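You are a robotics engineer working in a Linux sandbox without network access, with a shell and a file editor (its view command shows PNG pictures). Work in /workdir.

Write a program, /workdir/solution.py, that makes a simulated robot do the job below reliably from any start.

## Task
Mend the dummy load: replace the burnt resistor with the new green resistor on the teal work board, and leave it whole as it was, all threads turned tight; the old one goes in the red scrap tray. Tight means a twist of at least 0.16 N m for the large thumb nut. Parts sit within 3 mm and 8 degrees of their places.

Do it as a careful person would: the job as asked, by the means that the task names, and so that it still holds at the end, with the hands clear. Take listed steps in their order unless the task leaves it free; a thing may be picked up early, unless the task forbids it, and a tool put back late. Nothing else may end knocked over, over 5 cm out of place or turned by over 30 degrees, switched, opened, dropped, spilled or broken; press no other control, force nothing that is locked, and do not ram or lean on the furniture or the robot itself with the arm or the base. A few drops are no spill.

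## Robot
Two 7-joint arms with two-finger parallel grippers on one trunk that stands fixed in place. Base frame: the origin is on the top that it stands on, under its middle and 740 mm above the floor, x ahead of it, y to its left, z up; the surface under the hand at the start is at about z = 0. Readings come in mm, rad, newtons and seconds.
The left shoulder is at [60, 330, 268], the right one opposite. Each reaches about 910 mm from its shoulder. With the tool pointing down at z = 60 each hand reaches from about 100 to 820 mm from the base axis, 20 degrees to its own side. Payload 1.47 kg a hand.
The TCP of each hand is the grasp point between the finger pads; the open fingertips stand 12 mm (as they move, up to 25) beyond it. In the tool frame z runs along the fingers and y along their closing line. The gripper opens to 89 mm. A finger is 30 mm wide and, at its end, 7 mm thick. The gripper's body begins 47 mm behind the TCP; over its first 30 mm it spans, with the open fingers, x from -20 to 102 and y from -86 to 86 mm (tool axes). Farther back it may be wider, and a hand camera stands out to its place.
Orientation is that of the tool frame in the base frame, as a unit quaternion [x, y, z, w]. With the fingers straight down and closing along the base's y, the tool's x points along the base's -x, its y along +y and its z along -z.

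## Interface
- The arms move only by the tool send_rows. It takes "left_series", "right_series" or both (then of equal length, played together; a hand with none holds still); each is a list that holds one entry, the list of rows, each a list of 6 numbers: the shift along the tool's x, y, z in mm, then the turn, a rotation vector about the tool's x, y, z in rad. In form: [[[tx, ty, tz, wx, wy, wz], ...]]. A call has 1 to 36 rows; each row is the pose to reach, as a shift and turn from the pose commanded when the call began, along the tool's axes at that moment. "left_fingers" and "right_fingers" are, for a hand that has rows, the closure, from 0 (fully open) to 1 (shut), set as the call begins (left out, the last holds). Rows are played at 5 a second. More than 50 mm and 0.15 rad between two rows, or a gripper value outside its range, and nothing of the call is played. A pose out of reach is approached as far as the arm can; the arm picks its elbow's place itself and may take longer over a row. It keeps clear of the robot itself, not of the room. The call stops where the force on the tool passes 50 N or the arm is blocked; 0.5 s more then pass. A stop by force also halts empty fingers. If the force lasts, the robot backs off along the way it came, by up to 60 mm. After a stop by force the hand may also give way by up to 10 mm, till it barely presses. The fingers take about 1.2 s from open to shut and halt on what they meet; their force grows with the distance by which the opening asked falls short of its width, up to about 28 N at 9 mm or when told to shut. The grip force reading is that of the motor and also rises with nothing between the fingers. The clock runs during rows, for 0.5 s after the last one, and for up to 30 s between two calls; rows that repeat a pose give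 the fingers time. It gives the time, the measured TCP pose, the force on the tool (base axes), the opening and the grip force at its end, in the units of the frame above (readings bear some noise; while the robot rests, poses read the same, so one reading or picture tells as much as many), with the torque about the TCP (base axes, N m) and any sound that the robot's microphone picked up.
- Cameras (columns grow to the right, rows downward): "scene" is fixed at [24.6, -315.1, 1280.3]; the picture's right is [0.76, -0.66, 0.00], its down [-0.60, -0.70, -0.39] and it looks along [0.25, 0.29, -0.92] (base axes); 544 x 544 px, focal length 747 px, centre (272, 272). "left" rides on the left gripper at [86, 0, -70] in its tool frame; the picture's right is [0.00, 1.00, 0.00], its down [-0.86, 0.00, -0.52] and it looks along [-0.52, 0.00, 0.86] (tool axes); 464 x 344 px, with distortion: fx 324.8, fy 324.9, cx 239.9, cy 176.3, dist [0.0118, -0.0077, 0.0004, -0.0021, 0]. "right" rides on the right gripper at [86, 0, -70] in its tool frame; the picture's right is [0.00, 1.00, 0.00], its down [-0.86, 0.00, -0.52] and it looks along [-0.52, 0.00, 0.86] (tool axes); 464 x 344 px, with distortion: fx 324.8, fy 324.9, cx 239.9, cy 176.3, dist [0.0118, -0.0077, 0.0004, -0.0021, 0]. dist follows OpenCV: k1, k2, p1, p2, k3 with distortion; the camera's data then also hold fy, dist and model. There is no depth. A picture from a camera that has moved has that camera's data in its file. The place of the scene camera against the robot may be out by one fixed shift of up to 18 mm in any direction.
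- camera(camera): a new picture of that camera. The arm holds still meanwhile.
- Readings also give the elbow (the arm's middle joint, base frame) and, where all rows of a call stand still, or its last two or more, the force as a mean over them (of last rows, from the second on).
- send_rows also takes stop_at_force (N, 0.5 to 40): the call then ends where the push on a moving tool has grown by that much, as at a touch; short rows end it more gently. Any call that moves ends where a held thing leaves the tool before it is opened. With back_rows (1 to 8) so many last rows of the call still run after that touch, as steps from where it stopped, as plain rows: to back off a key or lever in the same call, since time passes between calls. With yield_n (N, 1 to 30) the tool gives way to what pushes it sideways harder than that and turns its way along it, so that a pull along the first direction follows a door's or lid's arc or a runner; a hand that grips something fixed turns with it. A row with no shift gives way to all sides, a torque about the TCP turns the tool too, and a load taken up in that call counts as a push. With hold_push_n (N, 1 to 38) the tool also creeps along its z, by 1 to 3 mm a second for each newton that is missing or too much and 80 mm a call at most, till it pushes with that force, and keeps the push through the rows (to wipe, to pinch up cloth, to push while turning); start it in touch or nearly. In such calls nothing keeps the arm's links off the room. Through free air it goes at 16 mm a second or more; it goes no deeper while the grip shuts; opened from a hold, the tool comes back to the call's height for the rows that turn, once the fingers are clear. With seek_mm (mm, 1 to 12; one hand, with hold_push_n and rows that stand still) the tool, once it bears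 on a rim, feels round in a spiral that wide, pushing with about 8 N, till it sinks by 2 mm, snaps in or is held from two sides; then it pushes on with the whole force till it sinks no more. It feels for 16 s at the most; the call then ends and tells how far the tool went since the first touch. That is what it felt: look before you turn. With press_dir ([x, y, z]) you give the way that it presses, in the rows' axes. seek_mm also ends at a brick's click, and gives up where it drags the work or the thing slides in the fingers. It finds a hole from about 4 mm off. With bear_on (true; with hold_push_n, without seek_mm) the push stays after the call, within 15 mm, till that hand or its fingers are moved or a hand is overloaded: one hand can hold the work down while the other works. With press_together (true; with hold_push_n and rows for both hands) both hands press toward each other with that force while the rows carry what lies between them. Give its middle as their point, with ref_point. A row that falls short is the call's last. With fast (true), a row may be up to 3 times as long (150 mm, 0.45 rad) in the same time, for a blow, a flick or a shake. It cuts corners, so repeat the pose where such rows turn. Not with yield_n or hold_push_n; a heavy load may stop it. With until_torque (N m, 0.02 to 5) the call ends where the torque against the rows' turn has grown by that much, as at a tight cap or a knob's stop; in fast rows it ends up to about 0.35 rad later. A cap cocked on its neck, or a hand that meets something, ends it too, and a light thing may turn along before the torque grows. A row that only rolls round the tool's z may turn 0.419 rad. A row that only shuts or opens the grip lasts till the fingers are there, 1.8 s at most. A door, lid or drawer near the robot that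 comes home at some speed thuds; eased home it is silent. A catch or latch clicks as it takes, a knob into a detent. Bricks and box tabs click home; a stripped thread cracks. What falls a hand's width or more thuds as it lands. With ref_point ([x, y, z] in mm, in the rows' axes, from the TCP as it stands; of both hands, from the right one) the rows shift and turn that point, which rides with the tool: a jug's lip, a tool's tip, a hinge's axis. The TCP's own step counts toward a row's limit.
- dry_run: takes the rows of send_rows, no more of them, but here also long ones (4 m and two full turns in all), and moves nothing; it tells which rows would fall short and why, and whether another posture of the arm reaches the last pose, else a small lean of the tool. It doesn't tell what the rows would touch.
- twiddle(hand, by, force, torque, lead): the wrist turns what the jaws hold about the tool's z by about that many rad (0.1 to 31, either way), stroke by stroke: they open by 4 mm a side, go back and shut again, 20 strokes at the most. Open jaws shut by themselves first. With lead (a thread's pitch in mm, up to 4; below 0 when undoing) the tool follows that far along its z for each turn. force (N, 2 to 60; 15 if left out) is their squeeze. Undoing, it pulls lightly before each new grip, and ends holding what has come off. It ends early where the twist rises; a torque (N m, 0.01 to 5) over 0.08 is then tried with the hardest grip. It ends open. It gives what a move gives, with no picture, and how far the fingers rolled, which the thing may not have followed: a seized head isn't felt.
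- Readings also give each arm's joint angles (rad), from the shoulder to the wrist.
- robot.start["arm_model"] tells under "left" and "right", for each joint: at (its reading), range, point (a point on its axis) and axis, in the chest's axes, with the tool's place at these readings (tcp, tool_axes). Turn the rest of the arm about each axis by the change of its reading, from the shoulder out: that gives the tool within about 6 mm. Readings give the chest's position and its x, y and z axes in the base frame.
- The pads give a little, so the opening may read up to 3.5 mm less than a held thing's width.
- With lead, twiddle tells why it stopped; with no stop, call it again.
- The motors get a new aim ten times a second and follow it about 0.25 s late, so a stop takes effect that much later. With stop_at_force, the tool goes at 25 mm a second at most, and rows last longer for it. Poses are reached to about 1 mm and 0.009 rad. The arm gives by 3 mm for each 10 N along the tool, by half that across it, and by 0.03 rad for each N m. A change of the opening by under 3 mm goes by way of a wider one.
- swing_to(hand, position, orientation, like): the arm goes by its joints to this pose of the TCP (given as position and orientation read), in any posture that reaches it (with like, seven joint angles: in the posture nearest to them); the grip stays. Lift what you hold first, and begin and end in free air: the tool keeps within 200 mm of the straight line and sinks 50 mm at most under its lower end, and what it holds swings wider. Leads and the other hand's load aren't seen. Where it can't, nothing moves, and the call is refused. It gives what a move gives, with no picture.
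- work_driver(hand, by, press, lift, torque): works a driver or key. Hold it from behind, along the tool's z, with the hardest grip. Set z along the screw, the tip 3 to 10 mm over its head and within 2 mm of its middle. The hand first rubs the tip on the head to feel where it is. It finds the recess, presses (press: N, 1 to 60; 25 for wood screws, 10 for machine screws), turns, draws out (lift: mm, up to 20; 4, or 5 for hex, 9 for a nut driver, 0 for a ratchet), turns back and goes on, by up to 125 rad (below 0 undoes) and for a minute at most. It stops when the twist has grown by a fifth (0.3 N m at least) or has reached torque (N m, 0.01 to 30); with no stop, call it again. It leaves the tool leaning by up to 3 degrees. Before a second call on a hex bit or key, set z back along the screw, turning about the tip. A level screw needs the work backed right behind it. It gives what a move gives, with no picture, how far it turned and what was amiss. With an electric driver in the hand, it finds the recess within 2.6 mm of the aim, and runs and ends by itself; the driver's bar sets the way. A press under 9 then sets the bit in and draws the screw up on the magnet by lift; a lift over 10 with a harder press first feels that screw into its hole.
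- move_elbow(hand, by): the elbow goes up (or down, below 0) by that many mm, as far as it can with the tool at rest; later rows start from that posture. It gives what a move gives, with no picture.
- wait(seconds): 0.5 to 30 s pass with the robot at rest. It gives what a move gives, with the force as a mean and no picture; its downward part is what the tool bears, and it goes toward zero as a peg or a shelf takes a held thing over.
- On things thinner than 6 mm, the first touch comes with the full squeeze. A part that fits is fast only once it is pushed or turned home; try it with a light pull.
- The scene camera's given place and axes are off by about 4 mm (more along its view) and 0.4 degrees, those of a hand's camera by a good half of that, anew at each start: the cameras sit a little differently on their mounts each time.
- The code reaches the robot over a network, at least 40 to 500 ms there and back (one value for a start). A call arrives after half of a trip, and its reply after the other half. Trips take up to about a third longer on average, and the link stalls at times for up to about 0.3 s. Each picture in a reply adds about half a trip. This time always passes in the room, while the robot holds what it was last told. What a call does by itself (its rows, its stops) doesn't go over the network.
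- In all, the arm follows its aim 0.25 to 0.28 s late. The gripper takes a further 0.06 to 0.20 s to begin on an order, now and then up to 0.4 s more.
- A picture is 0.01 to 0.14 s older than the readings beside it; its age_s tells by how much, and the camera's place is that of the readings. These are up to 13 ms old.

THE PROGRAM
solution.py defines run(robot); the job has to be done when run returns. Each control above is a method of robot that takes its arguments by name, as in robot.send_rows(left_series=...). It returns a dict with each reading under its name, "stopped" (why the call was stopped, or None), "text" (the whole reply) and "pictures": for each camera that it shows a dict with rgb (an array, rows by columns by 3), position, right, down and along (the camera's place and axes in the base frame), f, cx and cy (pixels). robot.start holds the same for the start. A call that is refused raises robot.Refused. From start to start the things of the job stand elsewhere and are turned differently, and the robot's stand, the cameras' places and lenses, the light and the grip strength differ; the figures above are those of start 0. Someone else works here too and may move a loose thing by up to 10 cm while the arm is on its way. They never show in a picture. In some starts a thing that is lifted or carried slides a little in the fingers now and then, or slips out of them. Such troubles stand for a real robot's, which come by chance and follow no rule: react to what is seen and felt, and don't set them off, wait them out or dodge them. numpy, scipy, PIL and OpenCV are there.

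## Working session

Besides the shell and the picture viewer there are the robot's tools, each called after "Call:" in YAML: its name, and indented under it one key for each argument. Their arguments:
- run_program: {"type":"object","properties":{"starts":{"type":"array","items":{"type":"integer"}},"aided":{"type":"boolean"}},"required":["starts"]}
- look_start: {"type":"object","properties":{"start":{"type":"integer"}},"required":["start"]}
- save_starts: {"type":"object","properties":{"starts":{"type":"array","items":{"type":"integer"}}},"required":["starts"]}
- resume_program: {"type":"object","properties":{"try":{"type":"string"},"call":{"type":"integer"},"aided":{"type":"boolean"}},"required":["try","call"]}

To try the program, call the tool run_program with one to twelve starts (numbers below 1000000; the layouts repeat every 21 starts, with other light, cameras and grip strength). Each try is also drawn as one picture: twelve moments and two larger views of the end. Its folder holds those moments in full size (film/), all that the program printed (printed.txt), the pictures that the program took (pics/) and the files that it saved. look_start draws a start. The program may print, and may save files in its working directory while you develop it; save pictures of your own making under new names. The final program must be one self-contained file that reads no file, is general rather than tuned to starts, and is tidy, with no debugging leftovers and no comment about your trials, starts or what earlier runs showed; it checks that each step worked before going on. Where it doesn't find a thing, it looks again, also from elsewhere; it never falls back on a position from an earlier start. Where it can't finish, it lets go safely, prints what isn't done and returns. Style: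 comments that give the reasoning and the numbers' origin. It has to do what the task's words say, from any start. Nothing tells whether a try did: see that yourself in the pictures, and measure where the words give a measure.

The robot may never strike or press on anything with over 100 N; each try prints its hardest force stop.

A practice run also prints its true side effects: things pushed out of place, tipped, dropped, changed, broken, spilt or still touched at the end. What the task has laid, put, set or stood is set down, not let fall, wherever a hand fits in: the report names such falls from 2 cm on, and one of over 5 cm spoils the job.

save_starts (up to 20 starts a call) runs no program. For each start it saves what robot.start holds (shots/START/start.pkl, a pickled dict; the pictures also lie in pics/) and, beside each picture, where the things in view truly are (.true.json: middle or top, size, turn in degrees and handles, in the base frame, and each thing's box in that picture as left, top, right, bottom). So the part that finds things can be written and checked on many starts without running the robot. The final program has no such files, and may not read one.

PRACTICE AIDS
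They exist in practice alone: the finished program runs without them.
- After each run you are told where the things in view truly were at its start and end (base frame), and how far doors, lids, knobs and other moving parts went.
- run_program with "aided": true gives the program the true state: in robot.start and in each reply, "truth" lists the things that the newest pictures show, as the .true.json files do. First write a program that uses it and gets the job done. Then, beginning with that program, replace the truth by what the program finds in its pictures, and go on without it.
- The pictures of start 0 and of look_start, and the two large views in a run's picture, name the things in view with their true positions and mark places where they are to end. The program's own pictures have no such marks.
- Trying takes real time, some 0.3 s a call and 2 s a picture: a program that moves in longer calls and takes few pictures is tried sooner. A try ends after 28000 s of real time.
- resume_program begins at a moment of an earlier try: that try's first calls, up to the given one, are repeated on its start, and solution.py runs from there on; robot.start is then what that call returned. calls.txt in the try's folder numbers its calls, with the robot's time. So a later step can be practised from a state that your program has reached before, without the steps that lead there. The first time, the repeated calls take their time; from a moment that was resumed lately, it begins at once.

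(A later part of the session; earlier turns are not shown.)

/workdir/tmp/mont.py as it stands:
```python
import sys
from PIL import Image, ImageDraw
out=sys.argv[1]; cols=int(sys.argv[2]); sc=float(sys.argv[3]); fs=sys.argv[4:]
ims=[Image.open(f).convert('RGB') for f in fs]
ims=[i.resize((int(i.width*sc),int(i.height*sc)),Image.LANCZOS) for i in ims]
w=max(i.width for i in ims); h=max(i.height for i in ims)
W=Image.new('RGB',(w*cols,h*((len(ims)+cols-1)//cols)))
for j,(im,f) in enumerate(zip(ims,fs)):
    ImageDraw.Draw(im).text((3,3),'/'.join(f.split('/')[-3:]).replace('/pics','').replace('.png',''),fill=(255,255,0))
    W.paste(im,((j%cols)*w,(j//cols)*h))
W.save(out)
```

```bash
cd /workdir; cat solution.py | tail -80; ls runs/007_start2 runs/007_start2/pics; cat runs/007_start2/log.txt | head -40
```

```text
        print('%.0f t%.1f'%(time.time()-T0,r['time_s']),s.name,{a:(round(b,2) if isinstance(b,float) else b) for a,b in s.k.items() if 'series' not in a and a not in('position','orientation','like')},'p',p,'err',p-s.p,(Rot.from_matrix(R@frame(s.yaw,s.pitch).T).as_rotvec()*1000).round(),'yaw %.0f'%np.degrees(s.yaw),'F',r['left_wrist_force'],'T',r['left_wrist_torque'],'w',r['left_width'],r['left_gripper_force'],'q',np.array(r['left_joint angles']),w,extra,file=s.log,flush=True)
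    def park(s):
        q=[0.8,0.1,-0.75,0.9,0,1.7,-2.5]
        p,R=fk(s.r.start['arm_model']['right'],q,np.array(s.r.start['chest position']))
        s.do('swing_to',hand='right',position=p.tolist(),orientation=Rot.from_matrix(R).as_quat().tolist(),like=q); s.note()
    def swing(s,p,yaw,pitch=0.):
        az=np.arctan2(330-p[1],p[0]-60)
        s.do('swing_to',hand='left',position=list(map(float,p)),orientation=Rot.from_matrix(frame(yaw,pitch)).as_quat().tolist(),like=[float(az),-0.3,0,2.2,0,1.3,float(yaw-np.pi+az)])
        s.p=np.array(p,float); s.yaw=yaw; s.pitch=pitch; s.note()
    def go(s,p=None,yaw=None,pitch=None,step=45,fing=None,hold=1,turn=None,**k):
        a=np.r_[s.p,s.yaw,s.pitch]
        e=np.r_[s.p if p is None else p,s.yaw if yaw is None else yaw,s.pitch if pitch is None else pitch].astype(float)
        d=e-a; R0=frame(s.yaw,s.pitch)
        pure=np.linalg.norm(d[:2])<1e-6 and abs(d[2])<1 and d[4]==0 and s.pitch==0
        n=int(max(1,np.ceil(np.linalg.norm(d[:3])/step),np.ceil(np.hypot(d[3],d[4])/(turn or (0.4 if pure else 0.14)))))
        if n>33 or (not pure and abs(d[3])>3):
            m=a+d/2; r=s.go(m[:3],m[3],m[4],step,fing,0,turn,**k)
            return r if r['stopped'] else s.go(e[:3],e[3],e[4],step,None,hold,turn,**k)
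        fr=[(i+1)/n for i in range(n)]
        if hold and np.linalg.norm(d[:3])/n>15: fr.insert(-1,1-0.25/n)
        fr+=[1]*hold
        rows=[]
        for f in fr:
            x=a+d*f
            w=[0,0,-d[3]*f] if pure else Rot.from_matrix(R0.T@frame(x[3],x[4])).as_rotvec()
            rows.append([float(v) for v in np.r_[R0.T@(x[:3]-a[:3]),w]])
        if fing is not None: k['left_fingers']=fing
        r=s.do('send_rows',left_series=[rows],**k)
        if r['stopped']:
            pm,Rm=s.pose()
            if "row's line" in r['stopped']:
                f=np.clip((pm-a[:3])@d[:3]/(d[:3]@d[:3]),0,1); e=a+d*f
            else:
                y=np.arctan2(Rm[1,1],Rm[0,1])-np.pi/2; q7=r['left_joint angles'][6]; guess=q7+np.pi-np.arctan2(330-pm[1],pm[0]-60)
                e=np.r_[pm,guess+(y-guess+np.pi)%(2*np.pi)-np.pi,s.pitch]
        s.p,s.yaw,s.pitch=e[:3],e[3],e[4]; s.note()
        return r
    def resync(s):
        pm,Rm=s.pose(); y=np.arctan2(Rm[1,1],Rm[0,1])-np.pi/2; guess=s.last['left_joint angles'][6]+np.pi-np.arctan2(330-pm[1],pm[0]-60)
        s.p=pm; s.yaw=guess+(y-guess+np.pi)%(2*np.pi)-np.pi; s.note()
    def grip(s,f): return s.go(fing=f,hold=0)
    def pic(s,tag,c='left'):
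        r=s.r.camera(camera=c); 
        if r.get('truth'): s.truth=r['truth']
        p=dict(r['pictures'][c]); p['rgb']=cv2.imencode('.png',p['rgb'])[1]
        s.pics.append(dict(tag=tag,pic=p,truth=r.get('truth'),read={k:v for k,v in s.last.items() if k.startswith('left') or k=='time_s'}))
        print('PIC',len(s.pics)-1,tag,file=s.log,flush=True)
        return r
    def above(s,c,dist,yaw):
        R=frame(yaw,CAMT); s.go(np.array(c,float)+[0,0,dist]-R@CAM,yaw,CAMT)
    def save(s): pickle.dump(s.pics,open('pics.pkl','wb'))
    def things(s,name): return [t for t in s.truth if t['name']==name and 'centre' in t]
    def near(s,name,p): return min(s.things(name),key=lambda t:np.linalg.norm(np.array(t['centre'])[:2]-np.array(p)[:2]))
def clos(w): return float(np.clip((89-w)/89,0,1))
def run(robot):
    b=Bot(robot)
    try: job(b)
    finally: b.save()
def job(b):
    b.park()
    c=np.array(b.things('vented cover')[0]['centre']); x,y=c[:2]
    R=frame(np.pi,CAMT)
    b.swing(np.array([x+20,y+110,450])-R@CAM,np.pi,CAMT); b.pic('survey')
    b.above([x+20,y-110,0],450,np.pi); b.pic('survey')
    b.above([x,y,117],200,np.pi); b.pic('cal')
    for a in (270,180,90,0):
        b.go([x,y,175],rad(a),0); b.pic('cal')
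    b.go([x,y,260],rad(45),0); b.pic('cal')
    b.go([x,y,260],rad(225),0); b.pic('cal')
    g=b.things('green resistor')[0]['centre']
    b.go([g[0],g[1],260],rad(90)); b.go([g[0],g[1],165]); b.pic('spare')
    b.go([g[0],g[1],260])
    b.go([x,y+43,200],rad(180)); b.go([x,y+43,160],fing=clos(40)); b.pic('nut')
    b.go([x,y+43,129.5],stop_at_force=8)
    for tq in (0.2,0.3,0.4,0.55,0.8):
        r=b.do('twiddle',hand='left',by=4,torque=tq,lead=1); b.resync()
        t=b.near('large thumb nut',b.p); B=b.things('dummy load base')[0]
        print('@@',tq,t['yaw'],B['yaw'],B['centre'],r['stopped'],r.get('fingers rolled'),r.get('strokes'),[l for l in r['text'].split('\n') if 'sound' in l or 'heard' in l])
    b.go(b.p+[0,0,60])
    print('@@ wall',time.time()-T0)
runs/007_start2:
calls.txt
film
film.png
log.txt
pics
pics.pkl
printed.txt
solution.py

runs/007_start2/pics:
000_left.json
000_left.png
000_right.json
000_right.png
000_scene.json
000_scene.png
004_left.json
004_left.png
006_left.json
006_left.png
008_left.json
008_left.png
011_left.json
011_left.png
014_left.json
014_left.png
016_left.json
016_left.png
018_left.json
018_left.png
021_left.json
021_left.png
023_left.json
023_left.png
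027_left.json
027_left.png
032_left.json
032_left.png
3 t2.0 swing_to {'hand': 'right'} p [431.7 430.8 280.7] err [ 0.1 -0.2  0. ] [0. 0. 0.] yaw 0 F [-0.7, -0.5, 1.0] T [-0.02, 0.02, 0.0] w 88.9 0.0 q [-0.68 -0.34  0.36  2.2   0.12  1.25  2.77]  []
6 t5.5 swing_to {'hand': 'left'} p [346.2 246.  345.3] err [-0.39  0.   -0.31] [-2.  3.  1.] yaw 180 F [-0.1, -0.1, 0.2] T [-0.02, 0.0, -0.01] w 88.9 0.1 q [ 0.44 -1.07 -0.    2.67 -0.26  1.06  0.51]  []
PIC 0 survey
10 t8.1 send_rows {} p [346.1  25.6 346.2] err [-0.49 -0.4   0.59] [0. 3. 0.] yaw 180 F [0.5, 0.7, 0.4] T [0.0, -0.02, 0.0] w 88.9 0.1 q [ 0.39 -0.54  0.51  2.3  -0.19  0.98  0.97]  []
PIC 1 survey
14 t10.5 send_rows {} p [326.9 135.5 211.9] err [ 0.31 -0.5  -0.71] [-1.  3.  2.] yaw 180 F [-0.4, 0.2, 0.3] T [0.01, 0.02, 0.0] w 88.9 0.2 q [ 0.48 -0.82  0.35  2.89 -0.19  0.64  0.91]  []
PIC 2 cal
21 t14.2 send_rows {} p [363.9 136.2 174.7] err [-0.1  0.2 -0.3] [ 6. -0.  1.] yaw 270 F [1.0, 0.1, 0.1] T [-0.02, 0.02, -0.01] w 88.9 0.2 q [ 0.04 -0.34  0.5   2.5   0.2   0.95  1.98]  []
PIC 3 cal
25 t16.4 send_rows {} p [363.2 135.5 174.7] err [-0.8 -0.5 -0.3] [ 0.  2. -4.] yaw 180 F [0.1, 0.2, -0.2] T [-0.03, -0.01, 0.01] w 88.9 0.2 q [ 0.28 -0.31  0.28  2.51  0.11  0.94  0.48]  []
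PIC 4 cal
29 t18.6 send_rows {} p [363.5 136.6 174.9] err [-0.5  0.6 -0.1] [-0. -3. -3.] yaw 90 F [-0.5, 0.2, -1.3] T [0.0, 0.02, 0.03] w 88.9 0.0 q [ 0.5  -0.3   0.07  2.51  0.02  0.93 -1.03]  []
PIC 5 cal
32 t20.8 send_rows {} p [363.6 136.1 174.7] err [-0.4  0.1 -0.3] [-4.  0.  0.] yaw 0 F [0.3, 0.4, -0.7] T [0.01, -0.01, -0.01] w 88.9 0.1 q [ 0.71 -0.3  -0.13  2.51 -0.05  0.93 -2.53]  []
PIC 6 cal
37 t23.3 send_rows {} p [364.1 136.6 260.5] err [0.1 0.6 0.5] [-6. -2. -1.] yaw 45 F [-0.4, 0.0, 0.3] T [-0.02, 0.01, 0.02] w 88.9 0.1 q [ 0.59 -0.39 -0.02  2.33 -0.01  1.2  -1.79]  []
PIC 7 cal
42 t26.3 send_rows {} p [363.9 136.1 260.1] err [-0.1  0.1  0.1] [2. 1. 0.] yaw 225 F [0.3, -0.5, -0.3] T [0.0, 0.03, 0.02] w 88.9 0.0 q [ 0.06 -0.43  0.44  2.33  0.19  1.22  1.18]  []
PIC 8 cal
49 t31.1 send_rows {} p [271.  152.9 259.9] err [ 0.  -0.1 -0.1] [ 0.  3. -3.] yaw 90 F [0.6, -0.5, 0.1] T [-0.02, 0.0, 0.02] w 88.9 0.0 q [ 0.65 -0.71  0.04  2.55  0.03  1.3  -0.9 ]  []
52 t32.9 send_rows {} p [270.7 153.3 164.7] err [-0.3  0.3 -0.3] [0. 3. 0.] yaw 90 F [-0.5, -0.7, 0.3] T [0.04, -0.03, 0.01] w 88.9 0.1 q [ 0.65 -0.62  0.05  2.78  0.04  0.99 -0.9 ]  []
PIC 9 spare
55 t35.0 send_rows {} p [271.5 153.5 259.6] err [ 0.5  0.5 -0.4] [0. 3. 0.] yaw 90 F [0.8, 0.0, -0.1] T [0.02, 0.03, 0.02] w 88.9 0.0 q [ 0.64 -0.71  0.04  2.55  0.03  1.3  -0.9 ]  []
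58 t38.4 send_rows {} p [364.6 178.5 200.1] err [ 0.6 -0.5  0.1] [-2.  0.  0.] yaw 180 F [-0.6, 0.8, 0.2] T [-0.01, 0.01, -0.02] w 88.9 0.0 q [ 0.21 -0.42  0.23  2.52  0.11  1.03  0.37]  []
60 t40.3 send_rows {'left_fingers': 0.55} p [364.  178.7 159.8] err [ 0.  -0.3 -0.2] [-2. -4.  0.] yaw 180 F [0.2, -0.5, 0.8] T [0.0, 0.02, 0.0] w 39.3 0.1 q [ 0.21 -0.36  0.25  2.6   0.11  0.9   0.37]  []
PIC 10 nut
64 t42.9 send_rows {'stop_at_force': 8} p [364.2 178.7 129.6] err [ 0.2 -0.3  0.1] [-2. -2.  0.] yaw 180 F [0.4, 1.0, 1.4] T [0.01, -0.02, 0.0] w 39.3 0.1 q [ 0.21 -0.3   0.26  2.65  0.11  0.79  0.38]  []
86 t56.8 twiddle {'hand': 'left', 'by': 4, 'torque': 0.2, 'lead': 1} p [363.6 179.3 128.5] err [0. 0. 0.] [ 1.  2. -0.] yaw 141 F [0.2, 0.8, 1.0] T [-0.03, -0.02, -0.03] w 38.8 0.1 q [ 0.3  -0.29  0.16  2.65  0.06  0.78 -0.26]  ['fingers rolled: 0.559', 'strokes: 2', 'stopped: the twist at the wrist rose to the torque asked for']
103 t69.4 twiddle {'hand': 'left', 'by': 4, 'torque': 0.3, 'lead': 1} p [364.  178.9 128.4] err [0. 0. 0.] [ 0.  0. -0.] yaw 133 F [-0.3, 0.6, 0.8] T [-0.03, 0.01, 0.06] w 35.9 0.2 q [ 0.33 -0.29  0.14  2.65  0.06  0.78 -0.41]  ['fingers rolled: 0.035', 'strokes: 2', 'stopped: the twist at the wrist rose to the torque asked for']
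119 t81.5 twiddle {'hand': 'left', 'by': 4, 'torque': 0.4, 'lead': 1} p [364.3 178.4 128.4] err [0. 0. 0.] [0. 0. 0.] yaw 126 F [-0.6, 0.1, -0.3] T [-0.05, -0.01, -0.01] w 35.9 0.0 q [ 0.34 -0.29  0.12  2.65  0.05  0.78 -0.52]  ['fingers rolled: 0.017', 'strokes: 2', 'stopped: the twist at the wrist rose to the torque asked for']
146 t102.2 twiddle {'hand': 'left', 'by': 4, 'torque': 0.55, 'lead': 1} p [364.  179.7 128.1] err [0. 0. 0.] [-2. -1. -0.] yaw 78 F [-0.8, -0.1, 1.2] T [0.0, 0.03, -0.01] w 36.9 0.1 q [ 0.8  -0.3  -0.34  2.65 -0.14  0.79 -1.2 ]  ['fingers rolled: 3.997', 'strokes: 3']
189 t131.2 twiddle {'hand': 'left', 'by': 4, 'torque': 0.8, 'lead': 1} p [364.  179.4 128.1] err [0. 0. 0.] [-2. -1. -0.] yaw 63 F [0.0, 0.0, 1.0] T [0.05, 0.02, -0.02] w 36.3 0.0 q [ 1.04 -0.34 -0.59  2.64 -0.26  0.8  -1.39]  ['fingers rolled: 2.723', 'strokes: 4', 'stopped: it turns too hard, or the strokes slip, at about 0.55 N m']
191 t132.7 send_rows {} p [364.2 179.1 188.2] err [ 0.2 -0.3  0.1] [-2. -1. -0.] yaw 63 F [-0.7, 0.1, -0.4] T [-0.03, -0.01, -0.02] w 36.3 0.0 q [ 1.02 -0.46 -0.52  2.54 -0.26  1.02 -1.37]  []
```

```bash
cd /workdir; python tmp/mont.py tmp/m.png 4 1.0 runs/007_start2/pics/0{04,06,08,11,14,16,18,21,23,27,32}_left.png
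```

```text
(no output)
```

View /workdir/tmp/m.png

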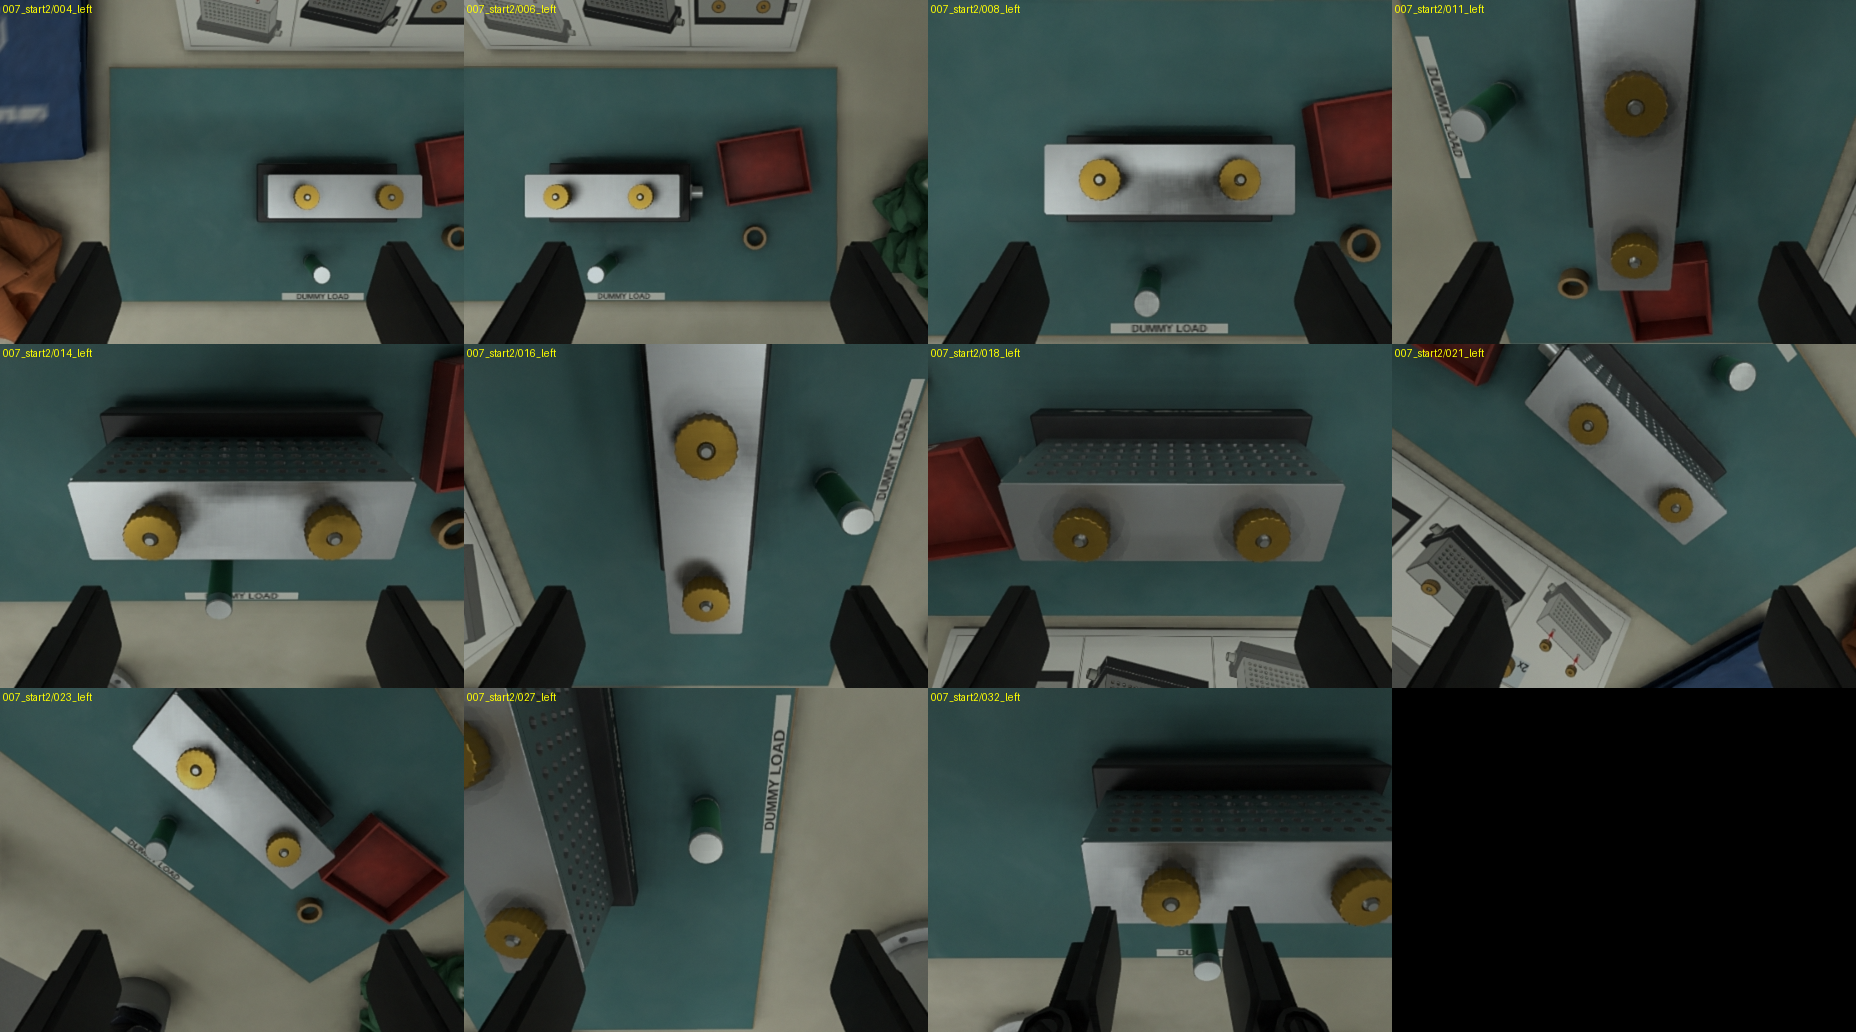

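```bash
cd /workdir; python - <<'E'
import json
d=json.load(open('shots/2/pics/000_scene.true.json')) if __import__('os').path.exists('shots/2/pics/000_scene.true.json') else None
print(json.dumps(d)[:2500])
E
ls shots/2 shots/2/pics; sed -n 1,200p runs/005_start0/solution.py | tail -75
```

```text
{"time_s": 0.0, "things": [{"name": "green resistor", "centre": [271.0, 153.0, 41.0], "size": [19.0, 19.0, 64.0], "yaw": -107.0, "tilt": 0, "foot_top_z": [9.0, 73.0], "box": [247, 279, 259, 300]}, {"name": "vented cover", "centre": [364.0, 136.0, 68.0], "size": [164.0, 46.0, 70.0], "yaw": -90.0, "tilt": 0, "foot_top_z": [33.0, 103.0], "box": [193, 200, 294, 266]}, {"name": "large thumb nut", "centre": [364.0, 179.0, 110.0], "size": [26.0, 26.0, 14.0], "yaw": -90.0, "tilt": 0, "foot_top_z": [103.0, 117.0], "box": [211, 224, 227, 241]}, {"name": "large thumb nut", "centre": [364.0, 93.0, 110.0], "size": [26.0, 26.0, 14.0], "yaw": -90.0, "tilt": 0, "foot_top_z": [103.0, 117.0], "box": [260, 208, 275, 224]}, {"name": "red scrap tray", "top": [397.0, -49.0, 13.0], "size": [102.0, 76.0], "yaw": 99.0}, {"name": "orange t-shirt", "centre": [278.0, 598.0, 51.0], "corners": [[162.0, 532.0, 21.0], [307.0, 481.0, 27.0], [397.0, 608.0, 41.0], [264.0, 725.0, 5.0]], "top_z": 150.0, "own_corners": [[279.0, 684.0, 1.0], [250.0, 646.0, 2.0], [187.0, 520.0, 1.0], [208.0, 664.0, 1.0]], "lies_open": 0.11, "neck": [241.0, 544.0, 77.0], "box": [0, 315, 55, 429]}, {"name": "red scrap tray", "centre": [397.0, -49.0, 22.0], "size": [110.0, 84.0, 26.0], "yaw": -81.0, "tilt": 0, "foot_top_z": [9.0, 35.0], "box": [298, 160, 374, 229]}, {"name": "dummy load leaflet", "centre": [652.0, 113.0, 133.0], "size": [420.0, 193.0, 265.0], "yaw": -90.0, "tilt": 0, "foot_top_z": [0.0, 265.0], "box": [58, 0, 329, 184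]}, {"name": "folded blue t-shirt", "centre": [583.0, 587.0, 29.0], "size": [286.0, 372.0, 20.0], "yaw": -89.0, "tilt": 0, "foot_top_z": [20.0, 39.0], "box": [0, 201, 50, 301]}, {"name": "dummy load base", "centre": [364.0, 128.0, 64.0], "size": [196.0, 76.0, 110.0], "yaw": -90.0, "tilt": 0, "foot_top_z": [9.0, 119.0], "box": [191, 214, 302, 279]}, {"name": "folded blue t-shirt", "centre": [588.0, 593.0, 10.0], "size": [286.0, 372.0, 20.0], "yaw": -91.0, "tilt": 0, "foot_top_z": [0.0, 20.0], "box": [0, 285, 43, 302]}, {"name": "teal work board", "centre": [374.0, 136.0, 12.0], "size": [580.0, 320.0, 23.0], "yaw": -90.0, "tilt": 0, "foot_top_z": [0.0, 23.0], "box": [82, 118, 426, 376]}]}
shots/2:
pics
start.pkl

shots/2/pics:
000_left.json
000_left.png
000_left.true.json
000_right.json
000_right.png
000_right.true.json
000_scene.json
000_scene.png
000_scene.true.json
        return s.do('send_rows',**k)
    def roll(s,a,dz=0,rate=0.4,fing=None,hold=0,**k):
        n=int(np.ceil(abs(a)/rate))
        rows=[[0,0,dz*(i+1)/n,0,0,a*(i+1)/n] for i in range(n)]; rows+=[rows[-1]]*hold
        if fing is not None: k['left_fingers']=fing
        return s.do('send_rows',left_series=[rows],**k)
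    def grip(s,f,n=1):
        return s.do('send_rows',left_series=[[[0]*6]*n],left_fingers=f)
    def pic(s,c='left'):
        return s.r.camera(camera=c)
def things(r,name): return [t for t in r['truth'] if t['name']==name and 'centre' in t]
def fk(m,q,chest):
    R=np.eye(3); t=np.zeros(3)
    for a,p,q0,qi in zip(m['axis'],m['point'],m['at'],q):
        a=np.array(a);p=np.array(p)
        Ri=Rot.from_rotvec(a/np.linalg.norm(a)*(qi-q0)).as_matrix()
        t=R@(p-Ri@p)+t; R=R@Ri
    return R@np.array(m['tcp'])+t+chest, R@np.array(m['tool_axes']).T
def park(b):
    q=[0.8,0.1,-0.75,0.9,0,1.7,-2.5]
    p,R=fk(b.r.start['arm_model']['right'],q,np.array(b.r.start['chest position']))
    b.do('swing_to',hand='right',position=p.tolist(),orientation=Rot.from_matrix(R).as_quat().tolist(),like=q)
def show(r,*names):
    for t in r.get('truth',[]):
        if any(n in t['name'] for n in names): print('    T',{k:v for k,v in t.items() if k not in('size',)})
def yaw(d): return Rz(np.radians(d))@DOWN
def fine(b,p,n=4,tol=0.25):
    p=np.array(p,float)
    for i in range(n):
        e=p-b.pose()[0]
        if np.abs(e).max()<tol: break
        b.go(b.cp+e,hold=0)
def run(robot):
    b=Bot(robot)
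    b.go([364,62,160],yaw(90),fing=0.5); b.pic()
    fine(b,[364,62,160])
    b.go([364,62,100],stop_at_force=8); fine(b,[364,62,100])
    r=b.grip(1.0); b.pic()
    for z in (102,105,110,116):
        r=b.go([364,62,z],stop_at_force=15,hold=2); show(r,'burnt','base')
    b.go([364,62,190]); b.pic()
    b.go([439,-119,190]); b.go([439,-119,95]); r=b.go([439,-119,70],stop_at_force=3); show(r,'burnt','tray')
    b.grip(0.5); b.go([439,-119,190]); b.pic()
    b.go([364,62,180],yaw(0)); b.pic()
    b.go([364,62,140],yaw(0)); b.pic()
    b.go([400,62,180],Ry(0.54)@yaw(0)); b.pic()
    b.go([233,-31,160],yaw(90)); b.pic()
    b.go([233,-31,76],stop_at_force=8); fine(b,[233,-31,76]); r=b.grip(1.0); b.pic()
    r=b.go([233,-31,190]); b.pic(); show(r,'green')
    b.go([364,62,190]); b.pic()
    b.go([364,62,120]); b.pic()
    for dx in (3,2,1.5,1):
        fine(b,[364+dx,62,120])
        r=b.go(b.cp-[0,0,26],stop_at_force=4); show(r,'green','base')
        if b.pose()[0][2]<104: break
        b.go([364,62,120])
    r=b.go(b.cp-[0,0,5],stop_at_force=15); show(r,'green','base')
    b.grip(0.5); r=b.go([364,62,200]); show(r,'green','base'); b.pic()
    b.go([250,270,200],fing=0.1); b.go([250,270,80],stop_at_force=8); fine(b,[250,270,80]); b.grip(1.0)
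    b.go([250,270,220]); b.go([364,86,220]); b.pic(); fine(b,[364,86,200]); b.pic()
    r=b.go(b.cp-[0,0,70],stop_at_force=5); show(r,'cover','base')
    for dy in (3,2,1.5,1,0):
        fine(b,[364,86+dy,126]); 
        r=b.go(b.cp-[0,0,28],stop_at_force=4); show(r,'cover','base')
        if b.pose()[0][2]<108: break
        b.go([364,86,126])
    b.grip(0.1); r=b.go([364,86,200]); b.pic(); show(r,'cover','base')
    b.go([329,289,200],fing=0.5); b.go([329,289,60]); fine(b,[329,289,60]); b.go(b.cp-[0,0,24.5],stop_at_force=5); b.grip(1.0)
    b.go([329,289,170]); b.go([364,129,170]); b.pic()
    for dy in (3,2,1.5,1,0):
        b.go([364,129,152])
        fine(b,[364,129+dy,152]); 
        r=b.go(b.cp-[0,0,22],stop_at_force=4); show(r,'nut','base')
        if b.pose()[0][2]<140: break
    b.pic()
```

```bash
cd /workdir; ls runs/005_start0/pics | grep png | tr '\n' ' '; ls runs/004_start0/pics | grep png | tr '\n' ' '; cat tmp/summ.py
```

```text
191_scene.png 193_left.png 204_left.png 211_left.png 217_left.png 219_left.png 222_left.png 224_left.png 226_left.png 233_left.png 235_left.png 238_left.png 240_left.png 255_left.png 266_left.png 271_left.png 293_left.png 305_left.png 316_left.png 000_left.png 000_right.png 000_scene.png 073_left.png 082_left.png 150_left.png 158_left.png 161_left.png 164_left.png 166_left.png 170_left.png 178_left.png 180_left.png 182_left.png 184_left.png 186_left.png 189_left.png 190_scene.png import pickle, json, numpy as np
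from PIL import Image
for s in range(20):
    d=pickle.load(open(f'shots/{s}/start.pkl','rb'))
    T={}
    for c in ['scene','left','right']:
        for t in json.load(open(f'shots/{s}/pics/000_{c}.true.json'))['things']:
            if 'centre' in t: T[(t['name'],tuple(t['centre']))]=t
    print('---',s,d['left_position'],d['right_position'],d['chest position'],d['pictures']['scene']['position'], d['arm_model']['left']['point'][0])
    for (n,c),t in T.items():
        print('   ',n,c,t.get('size'),t.get('yaw'),t.get('tilt'),t.get('foot_top_z'))
ims=[pickle.load(open(f'shots/{s}/start.pkl','rb'))['pictures']['scene']['rgb'] for s in range(20)]
print([i.shape for i in ims])
for k in range(0,20,6):
    W=Image.new('RGB',(544*3,544*2))
    for j,im in enumerate(ims[k:k+6]):
        W.paste(Image.fromarray(im),((j%3)*544,(j//3)*544))
    W.save(f'tmp/sc{k}.png')
```

```bash
cd /workdir; python tmp/mont.py tmp/m.png 4 1.0 runs/005_start0/pics/{193,204,211,217,219,222,224,226,233,235,238,240,255,266,271,293,305,316}_left.png runs/004_start0/pics/{184,186}_left.png
```

```text
(no output)
```

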